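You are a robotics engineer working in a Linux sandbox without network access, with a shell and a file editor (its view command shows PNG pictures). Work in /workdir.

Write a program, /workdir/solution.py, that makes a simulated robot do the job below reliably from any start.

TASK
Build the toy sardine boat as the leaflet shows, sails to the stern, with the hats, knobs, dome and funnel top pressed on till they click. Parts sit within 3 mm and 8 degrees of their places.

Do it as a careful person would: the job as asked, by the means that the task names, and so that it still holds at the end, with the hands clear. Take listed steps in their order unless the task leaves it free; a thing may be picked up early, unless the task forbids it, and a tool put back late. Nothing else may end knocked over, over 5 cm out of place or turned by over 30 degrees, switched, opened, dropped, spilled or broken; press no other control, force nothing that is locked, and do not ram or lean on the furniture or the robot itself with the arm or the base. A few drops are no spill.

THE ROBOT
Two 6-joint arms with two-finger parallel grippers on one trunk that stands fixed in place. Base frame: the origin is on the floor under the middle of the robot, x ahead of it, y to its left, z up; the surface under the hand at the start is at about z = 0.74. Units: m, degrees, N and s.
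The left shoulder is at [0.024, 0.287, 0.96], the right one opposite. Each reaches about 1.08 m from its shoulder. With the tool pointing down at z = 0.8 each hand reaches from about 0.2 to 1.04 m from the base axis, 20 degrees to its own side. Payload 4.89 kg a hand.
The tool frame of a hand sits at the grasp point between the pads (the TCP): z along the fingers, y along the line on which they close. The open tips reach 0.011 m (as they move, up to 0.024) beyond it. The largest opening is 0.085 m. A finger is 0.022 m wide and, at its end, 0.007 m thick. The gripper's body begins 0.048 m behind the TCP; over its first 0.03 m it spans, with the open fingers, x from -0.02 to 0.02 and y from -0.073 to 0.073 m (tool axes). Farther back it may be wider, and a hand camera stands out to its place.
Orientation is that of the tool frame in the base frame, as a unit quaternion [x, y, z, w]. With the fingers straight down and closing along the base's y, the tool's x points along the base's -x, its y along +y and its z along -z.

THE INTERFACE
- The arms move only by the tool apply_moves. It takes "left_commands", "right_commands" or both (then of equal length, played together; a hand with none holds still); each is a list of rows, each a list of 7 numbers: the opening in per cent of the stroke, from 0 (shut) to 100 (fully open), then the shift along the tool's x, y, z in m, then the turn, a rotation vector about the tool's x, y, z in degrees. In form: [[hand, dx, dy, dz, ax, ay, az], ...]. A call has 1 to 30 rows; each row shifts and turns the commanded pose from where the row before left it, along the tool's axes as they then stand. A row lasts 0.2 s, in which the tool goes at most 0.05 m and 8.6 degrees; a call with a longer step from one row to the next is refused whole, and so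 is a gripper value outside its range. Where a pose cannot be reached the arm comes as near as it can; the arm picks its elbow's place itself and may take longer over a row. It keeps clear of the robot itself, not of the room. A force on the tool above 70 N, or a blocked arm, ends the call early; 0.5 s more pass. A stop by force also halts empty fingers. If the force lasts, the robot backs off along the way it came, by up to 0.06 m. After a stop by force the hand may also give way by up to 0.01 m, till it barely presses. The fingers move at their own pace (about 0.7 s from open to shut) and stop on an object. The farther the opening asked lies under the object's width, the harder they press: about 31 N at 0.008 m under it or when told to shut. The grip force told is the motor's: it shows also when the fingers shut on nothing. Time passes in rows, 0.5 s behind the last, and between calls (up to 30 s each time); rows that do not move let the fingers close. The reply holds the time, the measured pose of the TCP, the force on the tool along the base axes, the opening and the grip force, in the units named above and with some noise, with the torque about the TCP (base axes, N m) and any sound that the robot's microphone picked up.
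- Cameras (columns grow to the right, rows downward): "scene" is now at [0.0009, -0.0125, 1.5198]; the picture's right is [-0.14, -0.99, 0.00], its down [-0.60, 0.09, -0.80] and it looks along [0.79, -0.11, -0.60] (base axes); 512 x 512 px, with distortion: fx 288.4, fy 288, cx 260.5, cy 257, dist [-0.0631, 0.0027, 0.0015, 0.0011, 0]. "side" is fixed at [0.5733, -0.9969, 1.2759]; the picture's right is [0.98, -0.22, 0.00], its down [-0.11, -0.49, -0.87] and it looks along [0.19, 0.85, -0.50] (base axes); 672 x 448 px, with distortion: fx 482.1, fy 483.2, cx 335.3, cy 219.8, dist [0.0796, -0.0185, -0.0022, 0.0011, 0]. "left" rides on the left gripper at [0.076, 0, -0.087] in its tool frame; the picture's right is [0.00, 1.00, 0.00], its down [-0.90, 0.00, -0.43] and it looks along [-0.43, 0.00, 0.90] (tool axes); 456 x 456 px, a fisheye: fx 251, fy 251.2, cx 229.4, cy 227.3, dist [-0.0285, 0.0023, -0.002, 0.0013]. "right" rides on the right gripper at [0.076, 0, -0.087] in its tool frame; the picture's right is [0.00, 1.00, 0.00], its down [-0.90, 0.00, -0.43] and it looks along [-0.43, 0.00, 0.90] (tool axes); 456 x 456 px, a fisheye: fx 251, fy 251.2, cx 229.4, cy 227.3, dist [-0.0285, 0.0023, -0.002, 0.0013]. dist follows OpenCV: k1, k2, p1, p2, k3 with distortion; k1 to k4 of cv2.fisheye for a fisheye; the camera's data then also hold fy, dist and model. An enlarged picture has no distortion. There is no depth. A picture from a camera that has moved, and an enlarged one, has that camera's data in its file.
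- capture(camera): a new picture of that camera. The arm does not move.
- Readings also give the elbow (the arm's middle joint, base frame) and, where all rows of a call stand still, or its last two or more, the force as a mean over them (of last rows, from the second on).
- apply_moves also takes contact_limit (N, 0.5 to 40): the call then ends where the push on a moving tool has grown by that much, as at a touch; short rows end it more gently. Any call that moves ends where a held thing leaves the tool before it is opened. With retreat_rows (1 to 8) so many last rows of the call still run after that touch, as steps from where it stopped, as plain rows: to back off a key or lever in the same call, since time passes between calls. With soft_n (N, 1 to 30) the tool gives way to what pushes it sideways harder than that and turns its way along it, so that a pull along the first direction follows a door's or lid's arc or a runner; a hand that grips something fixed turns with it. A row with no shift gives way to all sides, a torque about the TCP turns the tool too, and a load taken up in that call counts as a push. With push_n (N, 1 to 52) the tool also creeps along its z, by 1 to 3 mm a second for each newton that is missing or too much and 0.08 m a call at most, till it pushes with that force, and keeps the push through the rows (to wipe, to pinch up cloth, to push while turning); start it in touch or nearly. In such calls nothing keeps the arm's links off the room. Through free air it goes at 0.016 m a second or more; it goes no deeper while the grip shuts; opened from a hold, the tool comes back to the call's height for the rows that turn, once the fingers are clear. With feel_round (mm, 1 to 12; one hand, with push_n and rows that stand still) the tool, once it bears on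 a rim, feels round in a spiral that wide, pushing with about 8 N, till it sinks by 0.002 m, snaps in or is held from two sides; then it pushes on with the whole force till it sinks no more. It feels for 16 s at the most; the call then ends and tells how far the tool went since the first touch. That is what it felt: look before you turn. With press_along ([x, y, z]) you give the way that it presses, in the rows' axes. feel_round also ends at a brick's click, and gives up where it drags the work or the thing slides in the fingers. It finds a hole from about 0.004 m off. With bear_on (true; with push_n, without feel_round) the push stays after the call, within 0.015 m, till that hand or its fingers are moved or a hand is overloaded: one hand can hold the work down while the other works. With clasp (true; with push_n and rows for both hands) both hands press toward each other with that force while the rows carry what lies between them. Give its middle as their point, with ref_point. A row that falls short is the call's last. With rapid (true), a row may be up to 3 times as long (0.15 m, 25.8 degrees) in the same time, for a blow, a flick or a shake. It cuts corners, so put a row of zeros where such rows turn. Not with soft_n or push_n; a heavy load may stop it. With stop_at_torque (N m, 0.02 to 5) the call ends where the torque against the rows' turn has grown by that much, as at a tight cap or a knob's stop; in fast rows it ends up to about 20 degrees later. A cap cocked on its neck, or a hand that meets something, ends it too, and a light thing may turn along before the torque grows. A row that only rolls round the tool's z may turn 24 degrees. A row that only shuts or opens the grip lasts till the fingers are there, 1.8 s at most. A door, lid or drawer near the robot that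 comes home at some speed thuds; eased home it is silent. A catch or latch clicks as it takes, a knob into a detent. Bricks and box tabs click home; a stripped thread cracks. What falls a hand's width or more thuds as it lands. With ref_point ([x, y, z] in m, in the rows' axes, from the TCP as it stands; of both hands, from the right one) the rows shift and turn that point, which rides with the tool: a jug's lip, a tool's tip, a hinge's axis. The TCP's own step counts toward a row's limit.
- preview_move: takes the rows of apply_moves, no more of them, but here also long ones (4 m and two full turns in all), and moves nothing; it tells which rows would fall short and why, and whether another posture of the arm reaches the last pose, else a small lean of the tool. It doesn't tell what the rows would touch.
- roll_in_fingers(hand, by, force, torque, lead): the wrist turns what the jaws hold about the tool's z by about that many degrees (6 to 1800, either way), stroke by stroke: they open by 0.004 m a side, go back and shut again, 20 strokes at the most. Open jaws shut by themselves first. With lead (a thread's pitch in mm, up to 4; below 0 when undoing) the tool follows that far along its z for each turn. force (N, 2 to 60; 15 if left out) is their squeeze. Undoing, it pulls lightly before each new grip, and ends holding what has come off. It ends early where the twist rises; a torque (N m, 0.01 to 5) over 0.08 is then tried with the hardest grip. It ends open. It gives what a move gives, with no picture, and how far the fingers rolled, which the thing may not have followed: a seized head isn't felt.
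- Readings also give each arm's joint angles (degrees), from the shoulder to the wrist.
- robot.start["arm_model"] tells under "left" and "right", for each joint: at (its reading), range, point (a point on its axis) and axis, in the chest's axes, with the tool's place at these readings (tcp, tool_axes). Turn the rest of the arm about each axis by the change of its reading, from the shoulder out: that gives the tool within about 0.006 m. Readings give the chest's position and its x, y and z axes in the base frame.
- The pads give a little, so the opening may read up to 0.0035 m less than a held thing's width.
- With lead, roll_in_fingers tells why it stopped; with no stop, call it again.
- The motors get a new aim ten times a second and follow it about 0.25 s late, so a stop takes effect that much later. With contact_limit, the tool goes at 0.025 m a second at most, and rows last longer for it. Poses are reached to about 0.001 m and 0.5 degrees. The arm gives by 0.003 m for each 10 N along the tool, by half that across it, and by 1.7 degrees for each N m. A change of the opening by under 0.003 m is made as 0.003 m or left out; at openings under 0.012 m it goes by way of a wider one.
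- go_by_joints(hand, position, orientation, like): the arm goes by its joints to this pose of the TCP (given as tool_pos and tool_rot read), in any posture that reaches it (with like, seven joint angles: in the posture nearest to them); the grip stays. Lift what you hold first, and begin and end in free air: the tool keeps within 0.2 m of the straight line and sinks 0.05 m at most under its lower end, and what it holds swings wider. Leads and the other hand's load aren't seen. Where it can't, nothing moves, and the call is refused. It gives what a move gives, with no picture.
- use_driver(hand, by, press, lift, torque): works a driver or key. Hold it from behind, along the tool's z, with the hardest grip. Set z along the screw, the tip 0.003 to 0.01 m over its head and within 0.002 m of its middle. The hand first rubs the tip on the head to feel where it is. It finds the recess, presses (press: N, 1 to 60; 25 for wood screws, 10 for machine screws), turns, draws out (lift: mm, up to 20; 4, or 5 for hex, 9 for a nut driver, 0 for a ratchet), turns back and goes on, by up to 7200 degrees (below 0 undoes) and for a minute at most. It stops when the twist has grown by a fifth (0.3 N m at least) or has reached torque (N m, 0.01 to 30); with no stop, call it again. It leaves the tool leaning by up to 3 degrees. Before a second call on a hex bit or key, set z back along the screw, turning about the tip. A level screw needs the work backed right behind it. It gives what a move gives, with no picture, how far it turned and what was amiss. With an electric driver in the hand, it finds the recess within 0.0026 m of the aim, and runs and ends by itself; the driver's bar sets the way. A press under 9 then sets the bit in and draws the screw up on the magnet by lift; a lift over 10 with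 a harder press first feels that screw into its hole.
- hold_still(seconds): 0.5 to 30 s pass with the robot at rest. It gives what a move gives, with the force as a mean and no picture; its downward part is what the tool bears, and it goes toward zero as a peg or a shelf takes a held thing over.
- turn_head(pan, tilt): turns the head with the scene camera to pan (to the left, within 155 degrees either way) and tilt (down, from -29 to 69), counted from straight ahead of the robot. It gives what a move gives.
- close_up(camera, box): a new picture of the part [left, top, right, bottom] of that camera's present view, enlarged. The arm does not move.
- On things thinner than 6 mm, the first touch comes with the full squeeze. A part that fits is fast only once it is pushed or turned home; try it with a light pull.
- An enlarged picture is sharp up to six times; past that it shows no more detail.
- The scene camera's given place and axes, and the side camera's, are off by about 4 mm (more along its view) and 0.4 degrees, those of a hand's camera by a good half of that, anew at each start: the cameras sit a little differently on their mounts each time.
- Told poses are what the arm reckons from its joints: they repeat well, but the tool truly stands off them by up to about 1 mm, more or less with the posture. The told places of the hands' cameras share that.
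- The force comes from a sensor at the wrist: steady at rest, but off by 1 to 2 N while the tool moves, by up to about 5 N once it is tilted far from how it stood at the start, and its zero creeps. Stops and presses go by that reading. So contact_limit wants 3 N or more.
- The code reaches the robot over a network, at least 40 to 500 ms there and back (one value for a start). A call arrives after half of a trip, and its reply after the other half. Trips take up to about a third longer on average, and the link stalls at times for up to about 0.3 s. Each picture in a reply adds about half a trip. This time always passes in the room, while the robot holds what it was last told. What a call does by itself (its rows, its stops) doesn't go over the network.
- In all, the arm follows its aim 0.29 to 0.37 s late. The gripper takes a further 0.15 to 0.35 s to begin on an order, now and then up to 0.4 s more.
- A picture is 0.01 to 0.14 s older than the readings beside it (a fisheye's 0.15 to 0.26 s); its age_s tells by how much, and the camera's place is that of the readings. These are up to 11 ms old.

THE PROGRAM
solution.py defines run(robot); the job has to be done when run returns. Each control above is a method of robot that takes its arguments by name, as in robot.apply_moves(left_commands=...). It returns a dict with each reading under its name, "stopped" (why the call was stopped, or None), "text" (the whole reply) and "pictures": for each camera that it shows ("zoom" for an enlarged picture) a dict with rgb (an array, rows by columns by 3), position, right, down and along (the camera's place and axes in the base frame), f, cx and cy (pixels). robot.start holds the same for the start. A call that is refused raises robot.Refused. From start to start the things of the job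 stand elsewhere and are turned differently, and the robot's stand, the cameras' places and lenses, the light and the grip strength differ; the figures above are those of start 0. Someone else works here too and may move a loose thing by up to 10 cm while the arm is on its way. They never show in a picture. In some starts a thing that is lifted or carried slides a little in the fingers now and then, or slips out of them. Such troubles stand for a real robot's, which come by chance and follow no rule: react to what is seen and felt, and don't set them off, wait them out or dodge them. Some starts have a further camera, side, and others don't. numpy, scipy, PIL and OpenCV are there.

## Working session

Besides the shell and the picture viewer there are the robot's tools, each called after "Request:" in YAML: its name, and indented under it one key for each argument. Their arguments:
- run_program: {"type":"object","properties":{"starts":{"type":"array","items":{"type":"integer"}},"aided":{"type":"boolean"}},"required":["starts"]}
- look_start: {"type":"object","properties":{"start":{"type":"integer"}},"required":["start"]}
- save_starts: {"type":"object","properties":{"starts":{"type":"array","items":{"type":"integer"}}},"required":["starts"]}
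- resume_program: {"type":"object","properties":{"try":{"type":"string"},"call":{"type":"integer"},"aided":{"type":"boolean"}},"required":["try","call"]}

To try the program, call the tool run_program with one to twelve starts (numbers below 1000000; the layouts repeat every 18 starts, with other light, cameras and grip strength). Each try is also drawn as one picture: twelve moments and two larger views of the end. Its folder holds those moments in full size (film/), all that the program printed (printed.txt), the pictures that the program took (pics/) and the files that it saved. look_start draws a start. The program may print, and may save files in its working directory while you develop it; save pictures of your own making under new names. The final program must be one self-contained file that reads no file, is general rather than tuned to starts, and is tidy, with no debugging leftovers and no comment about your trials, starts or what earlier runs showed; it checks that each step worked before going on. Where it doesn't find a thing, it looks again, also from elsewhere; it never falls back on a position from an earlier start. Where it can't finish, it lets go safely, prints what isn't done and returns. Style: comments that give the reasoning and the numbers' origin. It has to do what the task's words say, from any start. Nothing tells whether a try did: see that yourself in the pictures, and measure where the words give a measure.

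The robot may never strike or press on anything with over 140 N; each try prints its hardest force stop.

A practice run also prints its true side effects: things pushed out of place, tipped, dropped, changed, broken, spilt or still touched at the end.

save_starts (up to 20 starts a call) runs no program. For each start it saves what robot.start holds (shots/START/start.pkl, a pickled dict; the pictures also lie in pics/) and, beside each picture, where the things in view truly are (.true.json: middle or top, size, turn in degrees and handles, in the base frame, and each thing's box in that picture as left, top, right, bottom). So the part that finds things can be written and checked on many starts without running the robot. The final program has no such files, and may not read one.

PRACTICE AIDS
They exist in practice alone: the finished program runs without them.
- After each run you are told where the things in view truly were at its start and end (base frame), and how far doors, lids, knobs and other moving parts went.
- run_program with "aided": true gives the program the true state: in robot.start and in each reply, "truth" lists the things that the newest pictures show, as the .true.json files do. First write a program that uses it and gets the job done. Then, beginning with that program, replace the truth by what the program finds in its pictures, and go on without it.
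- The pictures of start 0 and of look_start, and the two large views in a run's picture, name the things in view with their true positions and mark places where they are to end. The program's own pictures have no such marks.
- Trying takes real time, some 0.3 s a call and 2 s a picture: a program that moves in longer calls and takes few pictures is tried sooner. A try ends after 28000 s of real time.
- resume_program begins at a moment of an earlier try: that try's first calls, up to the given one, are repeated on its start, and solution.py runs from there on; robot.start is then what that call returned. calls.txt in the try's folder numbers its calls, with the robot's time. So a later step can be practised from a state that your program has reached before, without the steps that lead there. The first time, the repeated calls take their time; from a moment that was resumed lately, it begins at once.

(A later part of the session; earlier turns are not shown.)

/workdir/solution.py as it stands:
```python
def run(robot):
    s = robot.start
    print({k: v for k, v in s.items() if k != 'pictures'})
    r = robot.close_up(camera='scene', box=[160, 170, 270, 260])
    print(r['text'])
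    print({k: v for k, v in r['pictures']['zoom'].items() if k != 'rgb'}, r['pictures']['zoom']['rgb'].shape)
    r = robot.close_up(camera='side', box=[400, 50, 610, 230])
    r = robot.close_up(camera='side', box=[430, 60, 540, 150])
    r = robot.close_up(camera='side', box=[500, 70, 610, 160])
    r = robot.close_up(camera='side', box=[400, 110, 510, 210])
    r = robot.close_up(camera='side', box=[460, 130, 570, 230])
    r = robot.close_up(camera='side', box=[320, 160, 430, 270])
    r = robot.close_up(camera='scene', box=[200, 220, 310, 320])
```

View /workdir/v/scenes0.png

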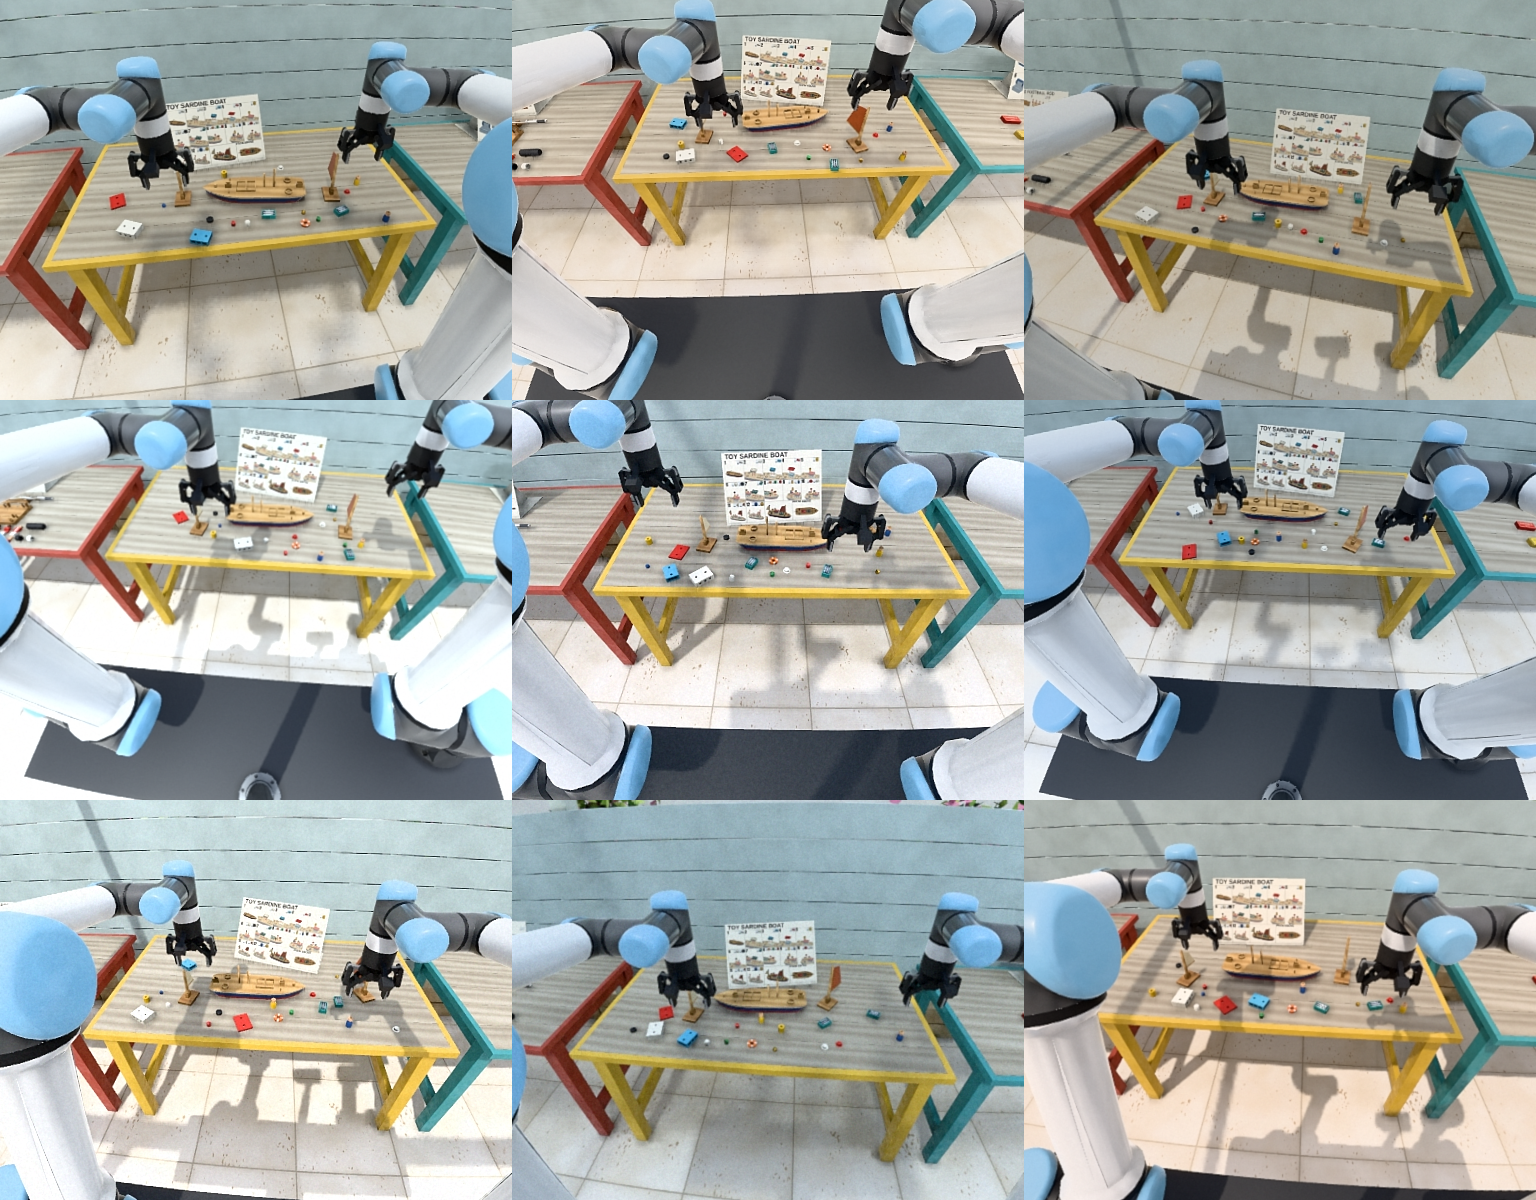

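View /workdir/v/scenes1.png

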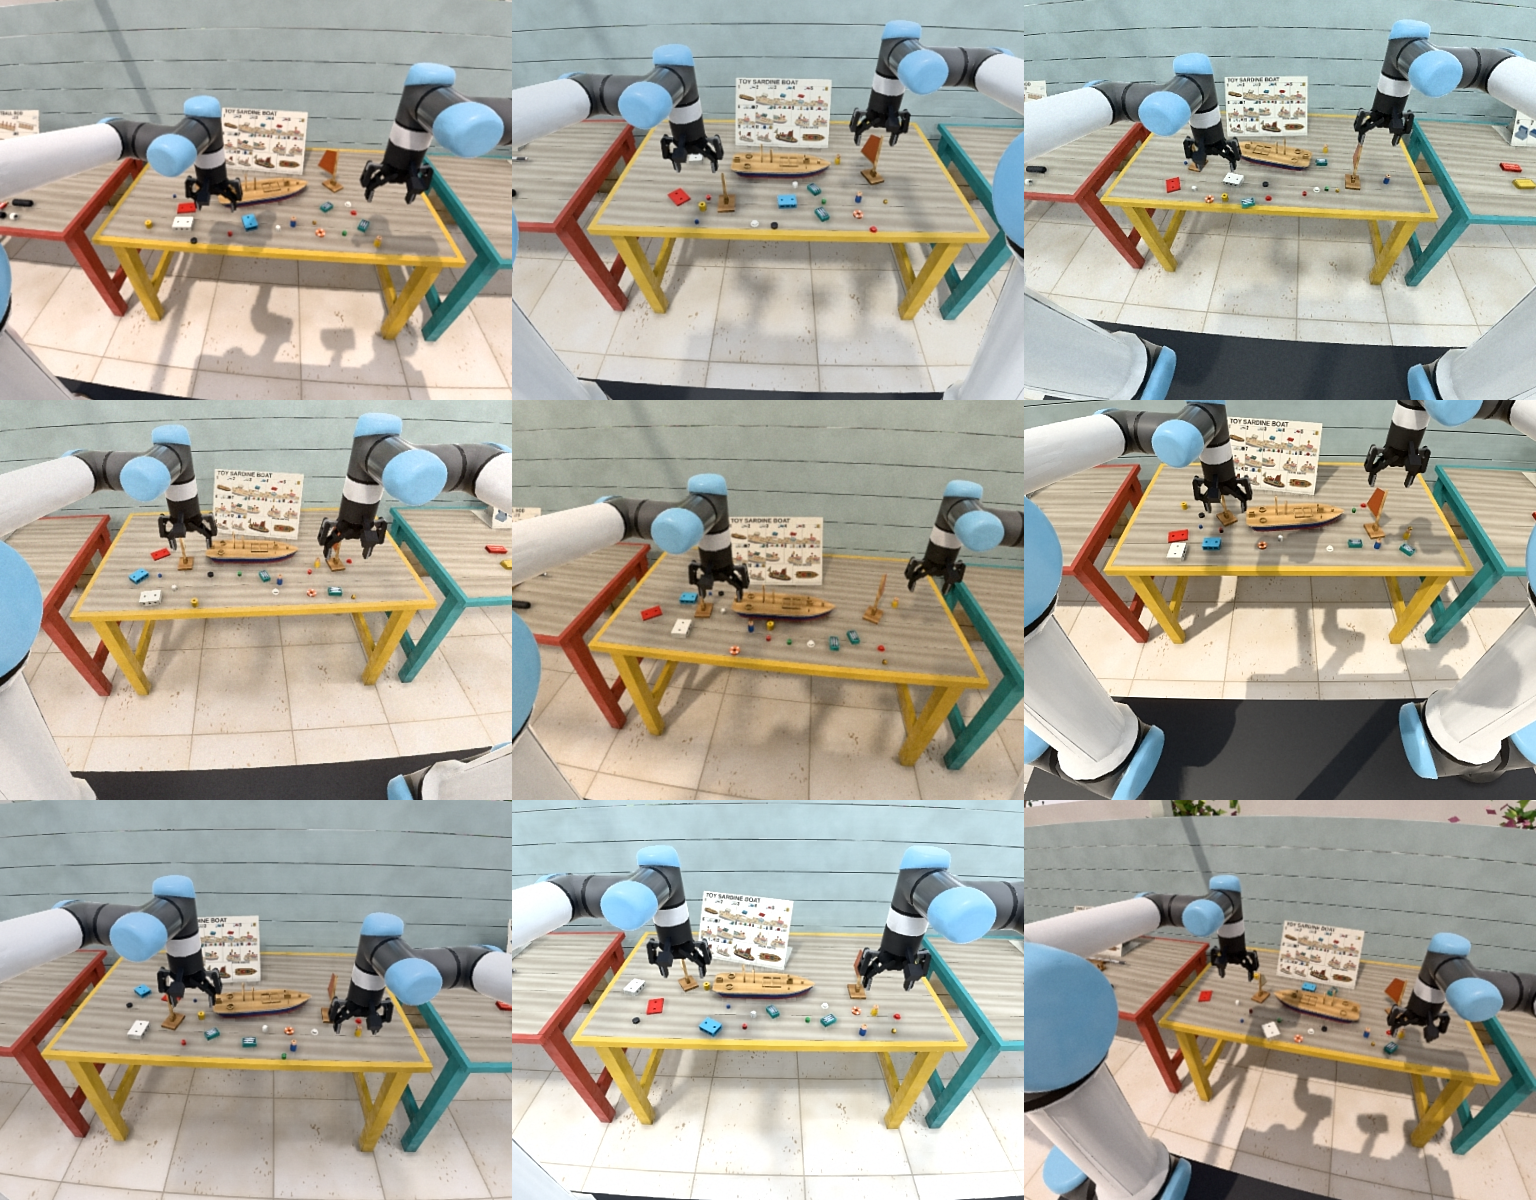

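```bash
cd /workdir; python3 - <<'EOF'
import re,collections
d=collections.defaultdict(list)
for l in open('summ.txt'):
    if l.startswith('==='): continue
    n=l[:l.index('[')].strip()
    rest=l[l.index('['):]
    v=[float(x) for x in re.findall(r'-?\d+\.?\d*',rest)]
    d[n].append(v)
import numpy as np
for n,v in d.items():
    v=np.array(v)
    print(n,'size',v[0,3:6],'x',v[:,0].min(),v[:,0].max(),'y',v[:,1].min(),v[:,1].max(),'z',v[:,2].min(),v[:,2].max(),'tilt',v[:,7].max(), 'sizevar',np.ptp(v[:,3:6],axis=0))
for n in ['main sail','mizzen sail']:
    for v in d[n]: print(n,v)
EOF
python3 - <<'EOF'
import pickle
for s in [0,1,5]:
    d=pickle.load(open(f'/workdir/shots/{s}/start.pkl','rb'))
    print(d.keys())
    for k,v in d['pictures'].items(): print(k,{a:b for a,b in v.items() if a!='rgb'})
EOF
```

```text
boat hull size [0.4   0.124 0.13 ] x 0.852 0.979 y -0.107 0.232 z 0.805 0.805 tilt 0.0 sizevar [0. 0. 0.]
boat cabin size [0.072 0.054 0.024] x 0.663 1.007 y 0.128 0.704 z 0.752 0.752 tilt 0.0 sizevar [0. 0. 0.]
boat wheelhouse size [0.064 0.048 0.022] x 0.661 1.052 y -0.025 0.598 z 0.751 0.751 tilt 0.0 sizevar [0. 0. 0.]
wheelhouse roof size [0.076 0.056 0.008] x 0.67 1.009 y 0.119 0.605 z 0.744 0.744 tilt 0.0 sizevar [0. 0. 0.]
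boat funnel size [0.022 0.022 0.026] x 0.652 1.023 y 0.005 0.565 z 0.753 0.753 tilt 0.0 sizevar [0. 0. 0.]
red boat lamp size [0.015 0.015 0.019] x 0.675 0.988 y -0.245 0.51 z 0.749 0.749 tilt 0.0 sizevar [0. 0. 0.]
green boat lamp size [0.015 0.015 0.019] x 0.639 0.938 y -0.321 0.237 z 0.749 0.749 tilt 0.0 sizevar [0. 0. 0.]
boat lifebuoy size [0.033 0.033 0.009] x 0.646 0.768 y -0.298 0.415 z 0.744 0.744 tilt 0.0 sizevar [0. 0. 0.]
sardine block size [0.03  0.05  0.019] x 0.635 0.988 y -0.469 0.283 z 0.749 0.749 tilt 0.0 sizevar [0. 0. 0.]
toy skipper size [0.021 0.021 0.048] x 0.654 0.93 y -0.565 0.188 z 0.764 0.764 tilt 0.0 sizevar [0. 0. 0.]
toy deckhand size [0.021 0.021 0.048] x 0.67 1.005 y -0.551 0.121 z 0.764 0.764 tilt 0.0 sizevar [0. 0. 0.]
main sail size [0.113 0.012 0.187] x 0.788 1.042 y -0.419 -0.107 z 0.844 0.844 tilt 2.0 sizevar [0. 0. 0.]
mizzen sail size [0.063 0.012 0.137] x 0.768 0.973 y 0.172 0.493 z 0.82 0.82 tilt 1.0 sizevar [0. 0. 0.]
funnel top size [0.024 0.024 0.012] x 0.637 0.953 y -0.005 0.62 z 0.746 0.746 tilt 0.0 sizevar [0. 0. 0.]
radar dome size [0.019 0.019 0.022] x 0.669 0.846 y -0.091 0.429 z 0.751 0.751 tilt 0.0 sizevar [0. 0. 0.]
main sail [0.866, -0.419, 0.844, 0.113, 0.012, 0.187, 171.0, 2.0, 0.749, 0.939]
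main sail [0.805, -0.368, 0.844, 0.113, 0.012, 0.187, -161.0, 2.0, 0.749, 0.939]
main sail [0.864, -0.107, 0.844, 0.113, 0.012, 0.187, 175.0, 2.0, 0.749, 0.939]
main sail [0.875, -0.321, 0.844, 0.113, 0.012, 0.187, 173.0, 2.0, 0.749, 0.939]
main sail [0.992, -0.382, 0.844, 0.113, 0.012, 0.187, -157.0, 2.0, 0.749, 0.939]
main sail [0.788, -0.28, 0.844, 0.113, 0.012, 0.187, 149.0, 2.0, 0.749, 0.939]
main sail [0.938, -0.354, 0.844, 0.113, 0.012, 0.187, -157.0, 2.0, 0.749, 0.939]
main sail [1.012, -0.182, 0.844, 0.113, 0.012, 0.187, 145.0, 2.0, 0.749, 0.939]
main sail [0.938, -0.174, 0.844, 0.113, 0.012, 0.187, 170.0, 2.0, 0.749, 0.939]
main sail [1.042, -0.204, 0.844, 0.113, 0.012, 0.187, -142.0, 2.0, 0.749, 0.939]
main sail [0.953, -0.351, 0.844, 0.113, 0.012, 0.187, -160.0, 2.0, 0.749, 0.939]
main sail [0.829, -0.243, 0.844, 0.113, 0.012, 0.187, 175.0, 2.0, 0.749, 0.939]
main sail [0.95, -0.358, 0.844, 0.113, 0.012, 0.187, -172.0, 2.0, 0.749, 0.939]
main sail [0.936, -0.298, 0.844, 0.113, 0.012, 0.187, 153.0, 2.0, 0.749, 0.939]
main sail [0.864, -0.355, 0.844, 0.113, 0.012, 0.187, -168.0, 2.0, 0.749, 0.939]
main sail [0.9, -0.241, 0.844, 0.113, 0.012, 0.187, 178.0, 2.0, 0.749, 0.939]
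main sail [0.927, -0.323, 0.844, 0.113, 0.012, 0.187, 179.0, 2.0, 0.749, 0.939]
main sail [0.93, -0.291, 0.844, 0.113, 0.012, 0.187, -151.0, 2.0, 0.749, 0.939]
mizzen sail [0.896, 0.172, 0.82, 0.063, 0.012, 0.137, 180.0, 1.0, 0.751, 0.889]
mizzen sail [0.856, 0.271, 0.82, 0.063, 0.012, 0.137, 172.0, 1.0, 0.751, 0.889]
mizzen sail [0.863, 0.493, 0.82, 0.063, 0.012, 0.137, 176.0, 1.0, 0.751, 0.889]
mizzen sail [0.823, 0.336, 0.82, 0.063, 0.012, 0.137, 170.0, 1.0, 0.751, 0.889]
mizzen sail [0.877, 0.275, 0.82, 0.063, 0.012, 0.137, 167.0, 1.0, 0.751, 0.889]
mizzen sail [0.973, 0.352, 0.82, 0.063, 0.012, 0.137, -176.0, 1.0, 0.751, 0.889]
mizzen sail [0.852, 0.354, 0.82, 0.063, 0.012, 0.137, 167.0, 1.0, 0.751, 0.889]
mizzen sail [0.878, 0.403, 0.82, 0.063, 0.012, 0.137, 168.0, 1.0, 0.751, 0.889]
mizzen sail [0.855, 0.447, 0.82, 0.063, 0.012, 0.137, 159.0, 1.0, 0.751, 0.889]
mizzen sail [0.957, 0.365, 0.82, 0.063, 0.012, 0.137, -154.0, 1.0, 0.751, 0.889]
mizzen sail [0.768, 0.196, 0.82, 0.063, 0.012, 0.137, -175.0, 1.0, 0.751, 0.889]
mizzen sail [0.871, 0.45, 0.82, 0.063, 0.012, 0.137, 166.0, 1.0, 0.751, 0.889]
mizzen sail [0.959, 0.274, 0.82, 0.063, 0.012, 0.137, -178.0, 1.0, 0.751, 0.889]
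mizzen sail [0.864, 0.396, 0.82, 0.063, 0.012, 0.137, -174.0, 1.0, 0.751, 0.889]
mizzen sail [0.909, 0.252, 0.82, 0.063, 0.012, 0.137, -146.0, 1.0, 0.751, 0.889]
mizzen sail [0.819, 0.366, 0.82, 0.063, 0.012, 0.137, 164.0, 1.0, 0.751, 0.889]
mizzen sail [0.937, 0.381, 0.82, 0.063, 0.012, 0.137, -145.0, 1.0, 0.751, 0.889]
mizzen sail [0.899, 0.309, 0.82, 0.063, 0.012, 0.137, 162.0, 1.0, 0.751, 0.889]
dict_keys(['stopped', 'text', 'clock', 'left_tool_pos', 'left_tool_rot', 'left_ft_force', 'left_moment', 'left_opening', 'left_finger_force', 'left_joint angles', 'left_elbow', 'right_tool_pos', 'right_tool_rot', 'right_ft_force', 'right_moment', 'right_opening', 'right_finger_force', 'right_joint angles', 'right_elbow', 'chest position', 'chest axes', 'head pan, tilt', 'pictures', 'arm_model'])
scene {'position': array([ 9.0000e-04, -1.2500e-02,  1.5198e+00]), 'right': array([-0.1427, -0.9898,  0.    ]), 'down': array([-0.5974,  0.0861, -0.7973]), 'along': array([ 0.7892, -0.1138, -0.6036]), 'f': 288.4, 'cx': 260.5, 'cy': 257.0, 'fy': 288.0, 'dist': array([-0.0631,  0.0027,  0.0015,  0.0011,  0.    ]), 'model': 'radial', 'age_s': 0.038}
right {'position': array([ 0.5304, -0.3797,  1.1559]), 'right': array([ 3.e-04,  1.e+00, -8.e-04]), 'down': array([0.902 , 0.    , 0.4317]), 'along': array([ 4.317e-01, -8.000e-04, -9.020e-01]), 'f': 251.0, 'cx': 229.4, 'cy': 227.3, 'fy': 251.2, 'dist': array([-0.0285,  0.0023, -0.002 ,  0.0013]), 'model': 'fisheye', 'age_s': 0.185}
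left {'position': array([0.5014, 0.1418, 1.1519]), 'right': array([-1.e-04,  1.e+00,  8.e-04]), 'down': array([ 9.020e-01, -2.000e-04,  4.317e-01]), 'along': array([ 4.317e-01,  8.000e-04, -9.020e-01]), 'f': 251.0, 'cx': 229.4, 'cy': 227.3, 'fy': 251.2, 'dist': array([-0.0285,  0.0023, -0.002 ,  0.0013]), 'model': 'fisheye', 'age_s': 0.197}
side {'position': array([ 0.5733, -0.9969,  1.2759]), 'right': array([ 0.9765, -0.2153,  0.    ]), 'down': array([-0.1075, -0.4878, -0.8663]), 'along': array([ 0.1865,  0.846 , -0.4995]), 'f': 482.1, 'cx': 335.3, 'cy': 219.8, 'fy': 483.2, 'dist': array([ 0.0796, -0.0185, -0.0022,  0.0011,  0.    ]), 'model': 'radial', 'age_s': 0.086}
dict_keys(['stopped', 'text', 'clock', 'left_tool_pos', 'left_tool_rot', 'left_ft_force', 'left_moment', 'left_opening', 'left_finger_force', 'left_joint angles', 'left_elbow', 'right_tool_pos', 'right_tool_rot', 'right_ft_force', 'right_moment', 'right_opening', 'right_finger_force', 'right_joint angles', 'right_elbow', 'chest position', 'chest axes', 'head pan, tilt', 'pictures', 'arm_model'])
scene {'position': array([-0.0085, -0.0024,  1.5009]), 'right': array([-0.0312, -0.9995,  0.    ]), 'down': array([-0.7683,  0.024 , -0.6397]), 'along': array([ 0.6394, -0.02  , -0.7686]), 'f': 253.3, 'cx': 260.5, 'cy': 257.0, 'fy': 252.9, 'dist': array([-0.0631,  0.0027,  0.0015,  0.0011,  0.    ]), 'model': 'radial', 'age_s': 0.046}
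right {'position': array([ 0.4536, -0.274 ,  1.1995]), 'right': array([-6.e-04,  1.e+00, -9.e-04]), 'down': array([9.031e-01, 8.000e-04, 4.296e-01]), 'along': array([ 4.296e-01, -5.000e-04, -9.031e-01]), 'f': 251.0, 'cx': 229.4, 'cy': 227.3, 'fy': 251.2, 'dist': array([-0.0285,  0.0023, -0.002 ,  0.0013]), 'model': 'fisheye', 'age_s': 0.223}
left {'position': array([0.4684, 0.135 , 1.1384]), 'right': array([-0.0013,  1.    , -0.0012]), 'down': array([0.903 , 0.0017, 0.4296]), 'along': array([ 4.296e-01, -5.000e-04, -9.030e-01]), 'f': 251.0, 'cx': 229.4, 'cy': 227.3, 'fy': 251.2, 'dist': array([-0.0285,  0.0023, -0.002 ,  0.0013]), 'model': 'fisheye', 'age_s': 0.185}
side {'position': array([-0.0049, -0.6269,  1.1483]), 'right': array([ 0.5636, -0.8261,  0.    ]), 'down': array([-0.249 , -0.1699, -0.9535]), 'along': array([ 0.7876,  0.5374, -0.3014]), 'f': 485.5, 'cx': 335.3, 'cy': 219.8, 'fy': 486.5, 'dist': array([ 0.0796, -0.0185, -0.0022,  0.0011,  0.    ]), 'model': 'radial', 'age_s': 0.039}
dict_keys(['stopped', 'text', 'clock', 'left_tool_pos', 'left_tool_rot', 'left_ft_force', 'left_moment', 'left_opening', 'left_finger_force', 'left_joint angles', 'left_elbow', 'right_tool_pos', 'right_tool_rot', 'right_ft_force', 'right_moment', 'right_opening', 'right_finger_force', 'right_joint angles', 'right_elbow', 'chest position', 'chest axes', 'head pan, tilt', 'pictures', 'arm_model'])
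scene {'position': array([-0.0103,  0.0037,  1.4983]), 'right': array([ 0.0489, -0.9988,  0.    ]), 'down': array([-0.7883, -0.0386, -0.6141]), 'along': array([ 0.6134,  0.0301, -0.7892]), 'f': 250.9, 'cx': 260.5, 'cy': 257.0, 'fy': 250.5, 'dist': array([-0.0631,  0.0027,  0.0015,  0.0011,  0.    ]), 'model': 'radial', 'age_s': 0.086}
right {'position': array([ 0.4412, -0.2955,  1.1018]), 'right': array([-7.e-04,  1.e+00,  5.e-04]), 'down': array([9.017e-01, 4.000e-04, 4.323e-01]), 'along': array([ 4.323e-01,  8.000e-04, -9.017e-01]), 'f': 251.0, 'cx': 229.4, 'cy': 227.3, 'fy': 251.2, 'dist': array([-0.0285,  0.0023, -0.002 ,  0.0013]), 'model': 'fisheye', 'age_s': 0.187}
left {'position': array([0.5317, 0.2098, 1.1189]), 'right': array([9.e-04, 1.e+00, 2.e-04]), 'down': array([ 9.020e-01, -9.000e-04,  4.319e-01]), 'along': array([ 4.319e-01, -2.000e-04, -9.020e-01]), 'f': 251.0, 'cx': 229.4, 'cy': 227.3, 'fy': 251.2, 'dist': array([-0.0285,  0.0023, -0.002 ,  0.0013]), 'model': 'fisheye', 'age_s': 0.247}
side {'position': array([0.3193, 0.8439, 1.2971]), 'right': array([-0.8337, -0.5522,  0.    ]), 'down': array([-0.2677,  0.4041, -0.8747]), 'along': array([ 0.483 , -0.7292, -0.4847]), 'f': 522.9, 'cx': 335.3, 'cy': 219.8, 'fy': 524.1, 'dist': array([ 0.0796, -0.0185, -0.0022,  0.0011,  0.    ]), 'model': 'radial', 'age_s': 0.094}
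```

```bash
cd /workdir; cat > lib0.py <<'EOF'
import numpy as np, cv2, time
from scipy.spatial.transform import Rotation as Rot

def tool_R(yaw, pitch=0.0, roll=0.0):
    """Fingers down, camera side away from heading yaw; pitch swings the fingers toward the heading."""
    return (Rot.from_euler('z', yaw, degrees=True) * Rot.from_euler('y', -pitch, degrees=True) * Rot.from_euler('x', roll, degrees=True)
            ).as_matrix() @ np.diag([-1., 1., -1.])

def project(c, P):
    P = np.asarray(P, float)
    d = P - np.asarray(c['position'])
    x, y, z = d @ np.asarray(c['right']), d @ np.asarray(c['down']), d @ np.asarray(c['along'])
    m = c.get('model'); k = c.get('dist')
    if m == 'fisheye':
        r = np.hypot(x, y) + 1e-12; t = np.arctan2(r, z); t2 = t*t
        s = t*(1+t2*(k[0]+t2*(k[1]+t2*(k[2]+t2*k[3]))))/r
        u, v = x*s, y*s
    else:
        u, v = x/z, y/z
        if m == 'radial':
            r2 = u*u+v*v; g = 1+r2*(k[0]+r2*(k[1]+r2*k[4]))
            u, v = u*g+2*k[2]*u*v+k[3]*(r2+2*u*u), v*g+k[2]*(r2+2*v*v)+2*k[3]*u*v
    return np.stack([c['cx']+c['f']*u, c['cy']+c.get('fy', c['f'])*v], -1)

def ray(c, uv):
    uv = np.asarray(uv, float)
    u, v = (uv[...,0]-c['cx'])/c['f'], (uv[...,1]-c['cy'])/c.get('fy', c['f'])
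    m = c.get('model'); k = c.get('dist'); w = np.ones_like(u)
    if m == 'fisheye':
        td = np.hypot(u, v)+1e-12; t = td.copy()
        for _ in range(10):
            t2 = t*t; t = td/(1+t2*(k[0]+t2*(k[1]+t2*(k[2]+t2*k[3]))))
        u, v, w = u/td*np.sin(t), v/td*np.sin(t), np.cos(t)
    elif m == 'radial':
        u0, v0 = u.copy(), v.copy()
        for _ in range(15):
            r2 = u*u+v*v; g = 1+r2*(k[0]+r2*(k[1]+r2*k[4]))
            u, v = (u0-2*k[2]*u*v-k[3]*(r2+2*u*u))/g, (v0-k[2]*(r2+2*v*v)-2*k[3]*u*v)/g
    d = u[...,None]*np.asarray(c['right'])+v[...,None]*np.asarray(c['down'])+w[...,None]*np.asarray(c['along'])
    return d/np.linalg.norm(d, axis=-1, keepdims=True)

def on_plane(c, uv, z):
    d = ray(c, uv); p = np.asarray(c['position'])
    return p + d*((z-p[2])/d[...,2])[...,None]

def triangulate(obs):
    A = np.zeros((3,3)); b = np.zeros(3)
    for c, uv in obs:
        d = ray(c, uv); M = np.eye(3)-np.outer(d,d); A += M; b += M@np.asarray(c['position'])
    return np.linalg.solve(A,b)

class Arm:
    def __init__(s, robot, side):
        s.robot, s.side = robot, side
        s.take(robot.start); s.p, s.R = s.mp.copy(), s.mR.copy(); s.g = min(100, robot.start[side+'_opening']/0.085*100)
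    def take(s, r):
        s.r = r
        s.mp = np.array(r[s.side+'_tool_pos']); s.mR = Rot.from_quat(r[s.side+'_tool_rot']).as_matrix()
        s.F = np.array(r[s.side+'_ft_force']); s.open = r[s.side+'_opening']
    def rows(s, path, step=0.045, turn=8.0):
        rows = []; p, R = s.p, s.R
        for q, Q in path:
            q = np.asarray(q, float)
            rv = Rot.from_matrix(R.T@Q).as_rotvec()
            n = max(1, int(np.ceil(max(np.linalg.norm(q-p)/step, np.degrees(np.linalg.norm(rv))/turn))))
            dR = Rot.from_rotvec(rv/n).as_matrix(); d = (q-p)/n
            for i in range(n):
                rows.append([float(s.g)]+(R.T@d).tolist()+np.degrees(rv/n).tolist()); R = R@dR
            p, R = q, Q
        return rows, p, R
    def go(s, *path, step=0.045, turn=8.0, still=0, **kw):
        rows, p, R = s.rows(path, step, turn)
        rows += [[float(s.g)]+[0.]*6]*still
        for i in range(0, len(rows), 30):
            r = s.robot.apply_moves(**{s.side+'_commands': rows[i:i+30]}, **kw)
            s.take(r)
            if r['stopped']:
                print('STOPPED', r['stopped']); s.p, s.R = s.mp.copy(), s.mR.copy(); return r
        s.p, s.R = p, R
        return r
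    def err(s):
        return np.round((s.mp-s.p)*1000,2), np.round(np.degrees(Rot.from_matrix(s.mR@s.R.T).as_rotvec()),2)
EOF
python3 - <<'EOF'
import sys; sys.path.insert(0,'/workdir')
from lib0 import *
import json
a=json.load(open('/workdir/runs/002_start0/pics/001_zoom.json')); b=json.load(open('/workdir/runs/002_start0/pics/002_zoom.json'))
print(a,b)
print(triangulate([(a,(456,97)),(b,(517,118))]))
print(triangulate([(a,(493,399)),(b,(304,435))]))
print(triangulate([(a,(72,461)),(b,(86,259))]))
EOF
```

```text
{'position': [0.0009, -0.0125, 1.5198], 'right': [-0.1423, -0.9898, 0.0], 'down': [-0.5974, 0.0859, -0.7973], 'along': [0.7892, -0.1135, -0.6036], 'f': 1323.1, 'cx': 468.4, 'cy': 452.2, 'age_s': 0.035} {'position': [0.5733, -0.9969, 1.2759], 'right': [0.9765, -0.2153, 0.0], 'down': [-0.1075, -0.4878, -0.8663], 'along': [0.1865, 0.846, -0.4995], 'f': 1217.1, 'cx': -83.1, 'cy': 422.0, 'age_s': 0.106}
[ 1.23511251 -0.17788698  1.01020556]
[ 1.08944084 -0.19482623  0.74954836]
[1.03923502 0.21775151 0.75102693]
```

```bash
cd /workdir; cat lib0.py > solution.py; cat >> solution.py <<'EOF'

def zoom_at(robot, cam, c, P, half):
    u, v = project(c, P)
    return robot.close_up(camera=cam, box=[int(u-half), int(v-half), int(u+half), int(v+half)])['pictures']['zoom']

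def run(robot):
    L = Arm(robot, 'left')
    R = tool_R(7, 45)
    cam = np.array([0.85, -0.01, 1.06])
    p = cam - R@np.array([0.076, 0, -0.087])
    t=time.time()
    r = L.go((p+[-0.05,0,0.05], R), (p, R))
    print(time.time()-t, r['text'], list(r['pictures']), L.err())
    c = robot.capture(camera='left')['pictures']['left']
    BR, BL, TR = np.array([1.089,-0.195,0.7495]), np.array([1.039,0.218,0.751]), np.array([1.235,-0.178,1.010])
    up = TR-BR
    for row, hs in enumerate([0.74, 0.46, 0.18]):
        for k in range(5):
            P = BL+(BR-BL)*(0.115+0.192*k)+up*hs
            zoom_at(robot, 'left', c, P, 42)
EOF
```

```text
(no output)
```

Request:
run_program:
  starts: [0]

```text
start 0: the program ran to its end; ended at 8 s after 17 calls; force stops 0; side effects: none; picture: runs/003_start0/film.png
truly, at the start (base frame, m): boat hull middle [0.863, -0.107, 0.805], turned 82.0 degrees; boat cabin middle [0.729, 0.347, 0.752], turned -113.0 degrees; boat wheelhouse middle [0.661, 0.097, 0.751], turned 71.0 degrees; wheelhouse roof middle [0.894, 0.432, 0.744], turned 19.0 degrees; boat funnel middle [0.998, 0.005, 0.753], turned 25.0 degrees; red boat lamp middle [0.711, -0.015, 0.749], turned -17.0 degrees; green boat lamp middle [0.69, -0.321, 0.749], turned 142.0 degrees; boat lifebuoy middle [0.68, -0.27, 0.744], turned -89.0 degrees; sardine block middle [0.738, -0.147, 0.749], turned -7.0 degrees; sardine block middle [0.717, -0.418, 0.749], turned 18.0 degrees; toy skipper middle [0.654, -0.565, 0.764], turned 73.0 degrees; toy deckhand middle [0.866, -0.541, 0.764], turned 128.0 degrees; main sail middle [0.866, -0.419, 0.844], turned 171.0 degrees; mizzen sail middle [0.896, 0.172, 0.82], turned 180.0 degrees; funnel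 top middle [0.744, 0.068, 0.746], turned 173.0 degrees; radar dome middle [0.706, -0.065, 0.751], turned -72.0 degrees
truly, at the end (base frame, m): boat hull middle [0.863, -0.107, 0.805], turned 82.0 degrees; boat cabin middle [0.729, 0.347, 0.752], turned -113.0 degrees; boat wheelhouse middle [0.661, 0.097, 0.751], turned 71.0 degrees; wheelhouse roof middle [0.894, 0.432, 0.744], turned 19.0 degrees; boat funnel middle [0.998, 0.005, 0.753], turned 25.0 degrees; red boat lamp middle [0.711, -0.015, 0.749], turned -17.0 degrees; green boat lamp middle [0.69, -0.321, 0.749], turned 142.0 degrees; boat lifebuoy middle [0.68, -0.27, 0.744], turned -89.0 degrees; sardine block middle [0.738, -0.147, 0.749], turned -7.0 degrees; sardine block middle [0.717, -0.418, 0.749], turned 18.0 degrees; toy skipper middle [0.654, -0.565, 0.764], turned 73.0 degrees; toy deckhand middle [0.866, -0.541, 0.764], turned 128.0 degrees; main sail middle [0.866, -0.419, 0.844], turned 171.0 degrees; mizzen sail middle [0.896, 0.172, 0.82], turned 180.0 degrees; funnel top middle [0.744, 0.068, 0.746], turned 173.0 degrees; radar dome middle [0.706, -0.065, 0.751], turned -72.0 degrees
1.9839155673980713 clock: 3.1
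left_tool_pos: [0.9643, 0.0047, 1.052]
left_tool_rot: [-0.056, 0.923, 0.024, 0.38]
left_ft_force: [0.5, -0.8, -1.1]
left_moment: [0.1, -0.07, 0.1]
left_opening: 0.0851
left_finger_force: 0.1
left_joint angles: [21.7, 62.5, 0.0, 27.3, 130.7, 109.9, 21.1]
left_elbow: [0.4082, 0.2741, 1.156]
right_tool_pos: [0.6067, -0.3792, 1.0692]
right_tool_rot: [0.001, 1.0, -0.001, 0.0]
right_ft_force: [-0.1, -0.1, -0.1]
right_moment: [0.02, -0.02, 0.01]
right_opening: 0.0851
right_finger_force: 0.0
right_joint angles: [-9.8, 6.2, 0.0, 94.3, 100.5, 90.1, -9.8]
right_elbow: [0.1071, -0.4208, 1.3832]
left joints allow a turn about the tool's z of: [190.0, -150.0]
chest position: [0.0003, 0.0, 0.9598]
chest axes: [[1.0, 0.0, -0.0002], [0.0, 1.0, 0.0], [0.0002, 0.0, 1.0]]
head pan, tilt: [-8.2, 37.1] [] (array([-0.1 ,  0.65, -0.22]), array([ 0.07,  0.25, -0.01]))
```

```bash
cd /workdir; ls runs/003_start0/pics; cat > mont.py <<'EOF'
import sys
from PIL import Image, ImageDraw
import os
def mont(files, out, cols=3, size=None, label=True):
    ims=[Image.open(f).convert('RGB') for f in files]
    if size: ims=[i.resize((size,int(size*i.height/i.width)),Image.LANCZOS) for i in ims]
    w=max(i.width for i in ims); h=max(i.height for i in ims)
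    W=Image.new('RGB',(w*cols,h*((len(ims)+cols-1)//cols)))
    for k,i in enumerate(ims):
        if label: ImageDraw.Draw(i).text((2,2),os.path.basename(files[k])[:-4],fill=(255,0,255))
        W.paste(i,((k%cols)*w,(k//cols)*h))
    W.save(out)
if __name__=='__main__':
    mont(sys.argv[4:], sys.argv[1], int(sys.argv[2]), int(sys.argv[3]) or None)
EOF
python3 mont.py v/a.png 3 0 $(ls runs/003_start0/pics/*zoom.png | head -9); python3 mont.py v/b.png 3 0 $(ls runs/003_start0/pics/*zoom.png | tail -6)
```

```text
000_left.json
000_left.png
000_right.json
000_right.png
000_scene.json
000_scene.png
000_side.json
000_side.png
002_left.json
002_left.png
003_zoom.json
003_zoom.png
004_zoom.json
004_zoom.png
005_zoom.json
005_zoom.png
006_zoom.json
006_zoom.png
007_zoom.json
007_zoom.png
008_zoom.json
008_zoom.png
010_zoom.json
010_zoom.png
011_zoom.json
011_zoom.png
012_zoom.json
012_zoom.png
013_zoom.json
013_zoom.png
014_zoom.json
014_zoom.png
015_zoom.json
015_zoom.png
016_zoom.json
016_zoom.png
017_zoom.json
017_zoom.png
018_zoom.json
018_zoom.png
```

View /workdir/v/a.png

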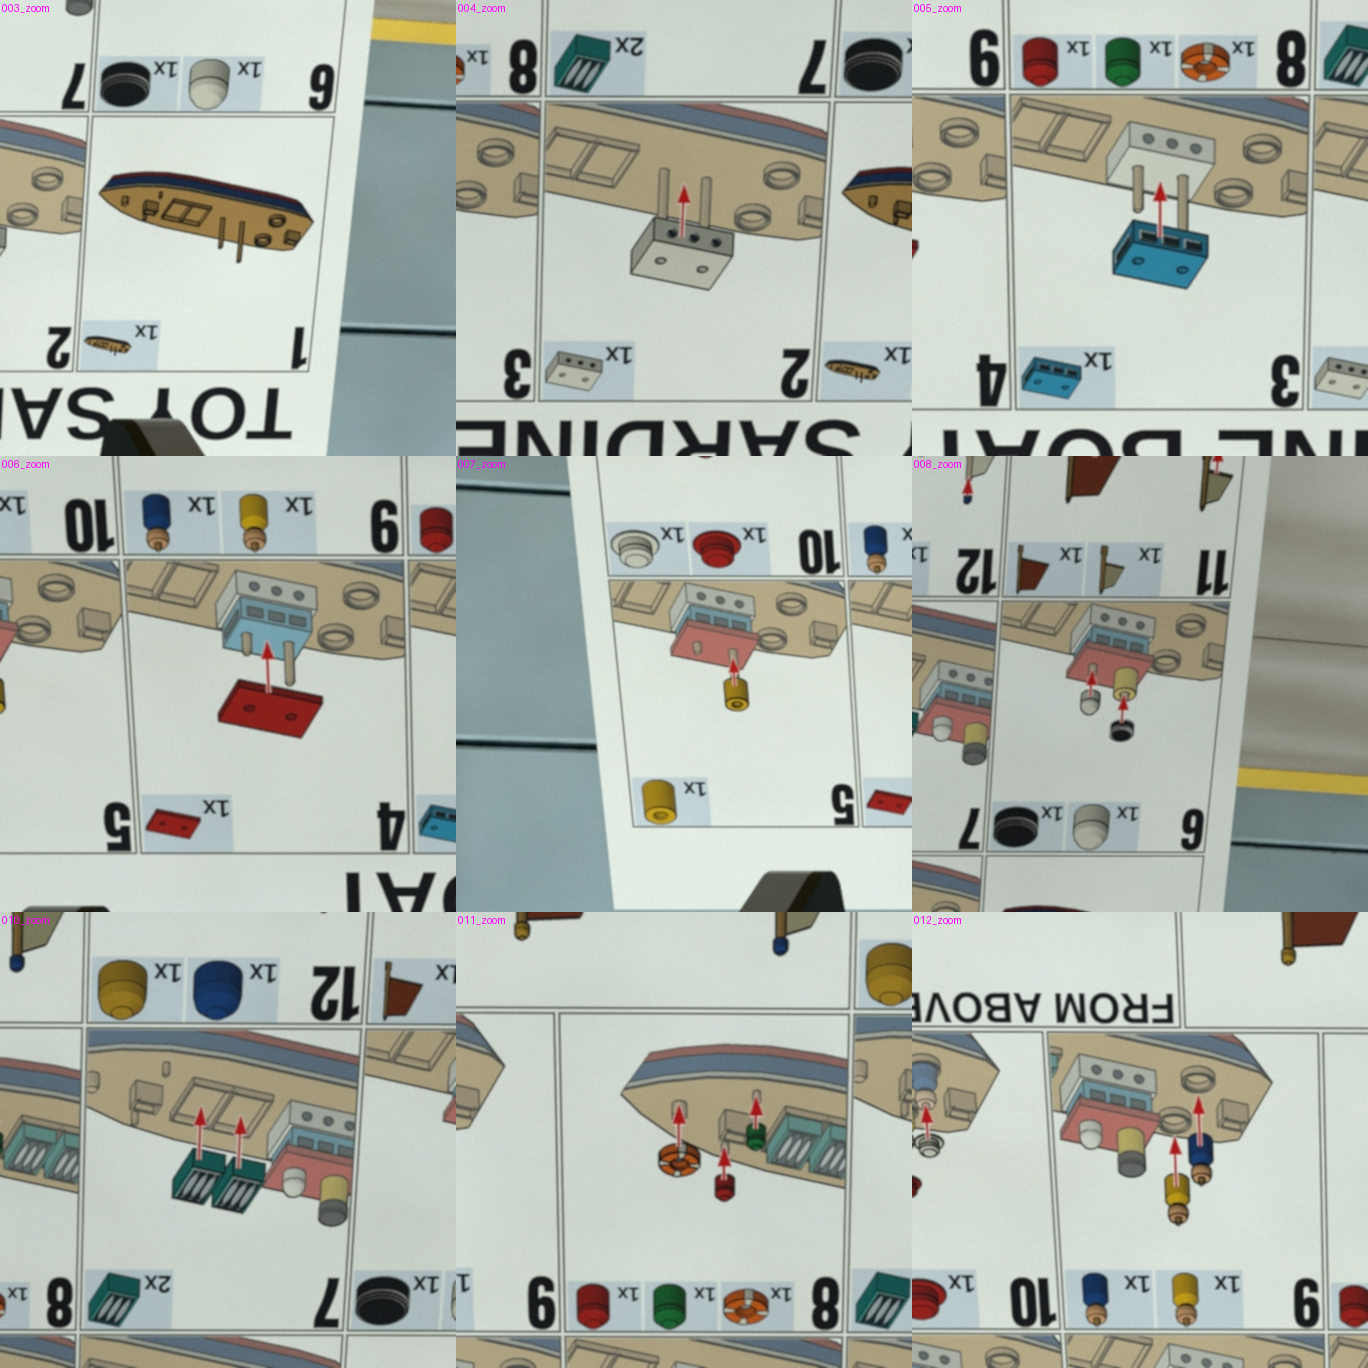

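View /workdir/v/b.png

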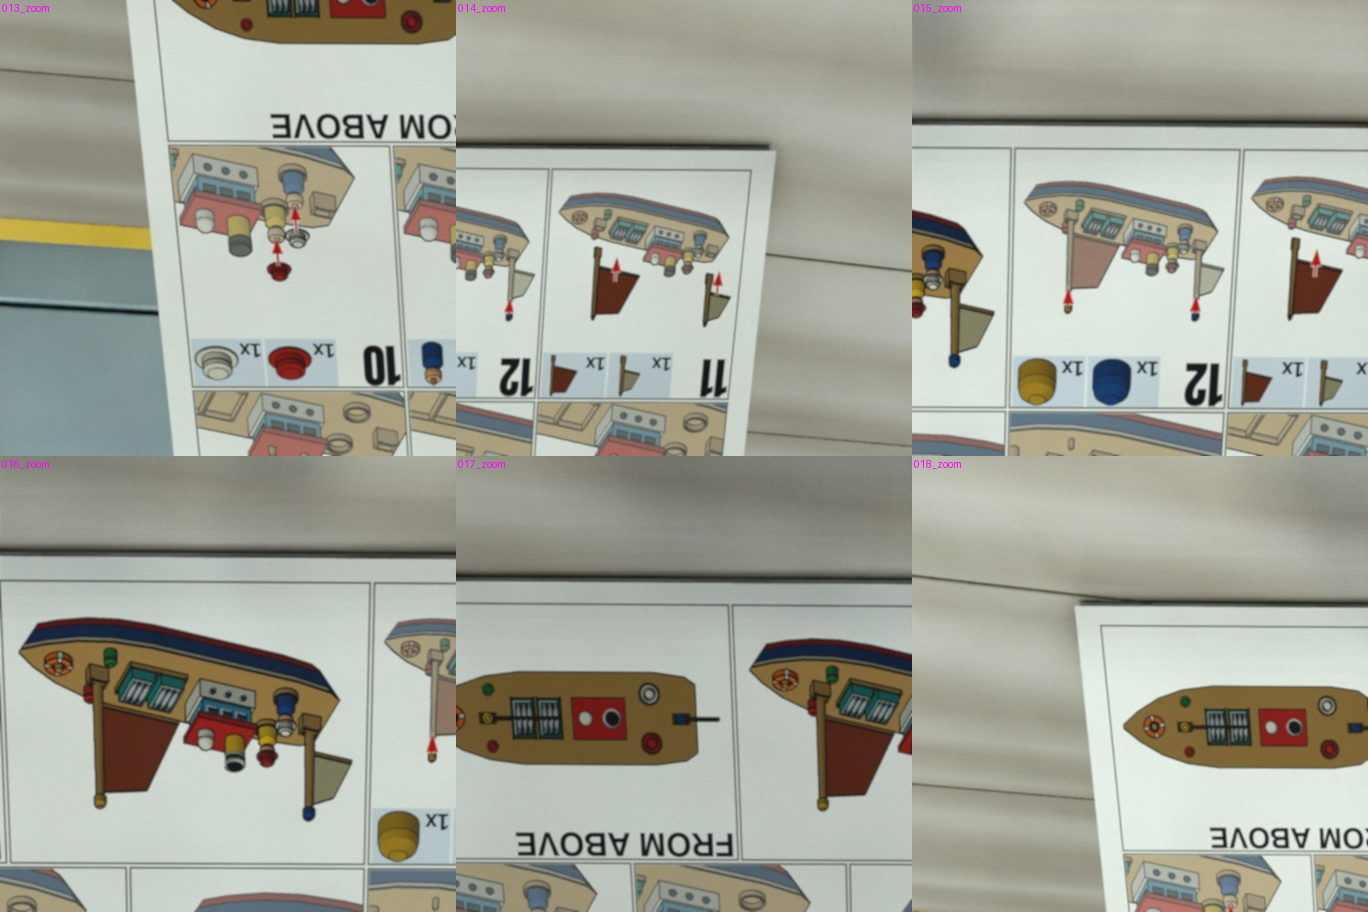

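```bash
cd /workdir; python3 - <<'EOF'
from PIL import Image
im=Image.open('shots/0/pics/000_scene.png').crop((90,220,420,350)).resize((1320,520),Image.LANCZOS); im.save('v/a.png')
EOF
ls shots/0/pics
```

```text
000_left.json
000_left.png
000_left.true.json
000_right.json
000_right.png
000_right.true.json
000_scene.json
000_scene.png
000_scene.true.json
000_side.json
000_side.png
000_side.true.json
```

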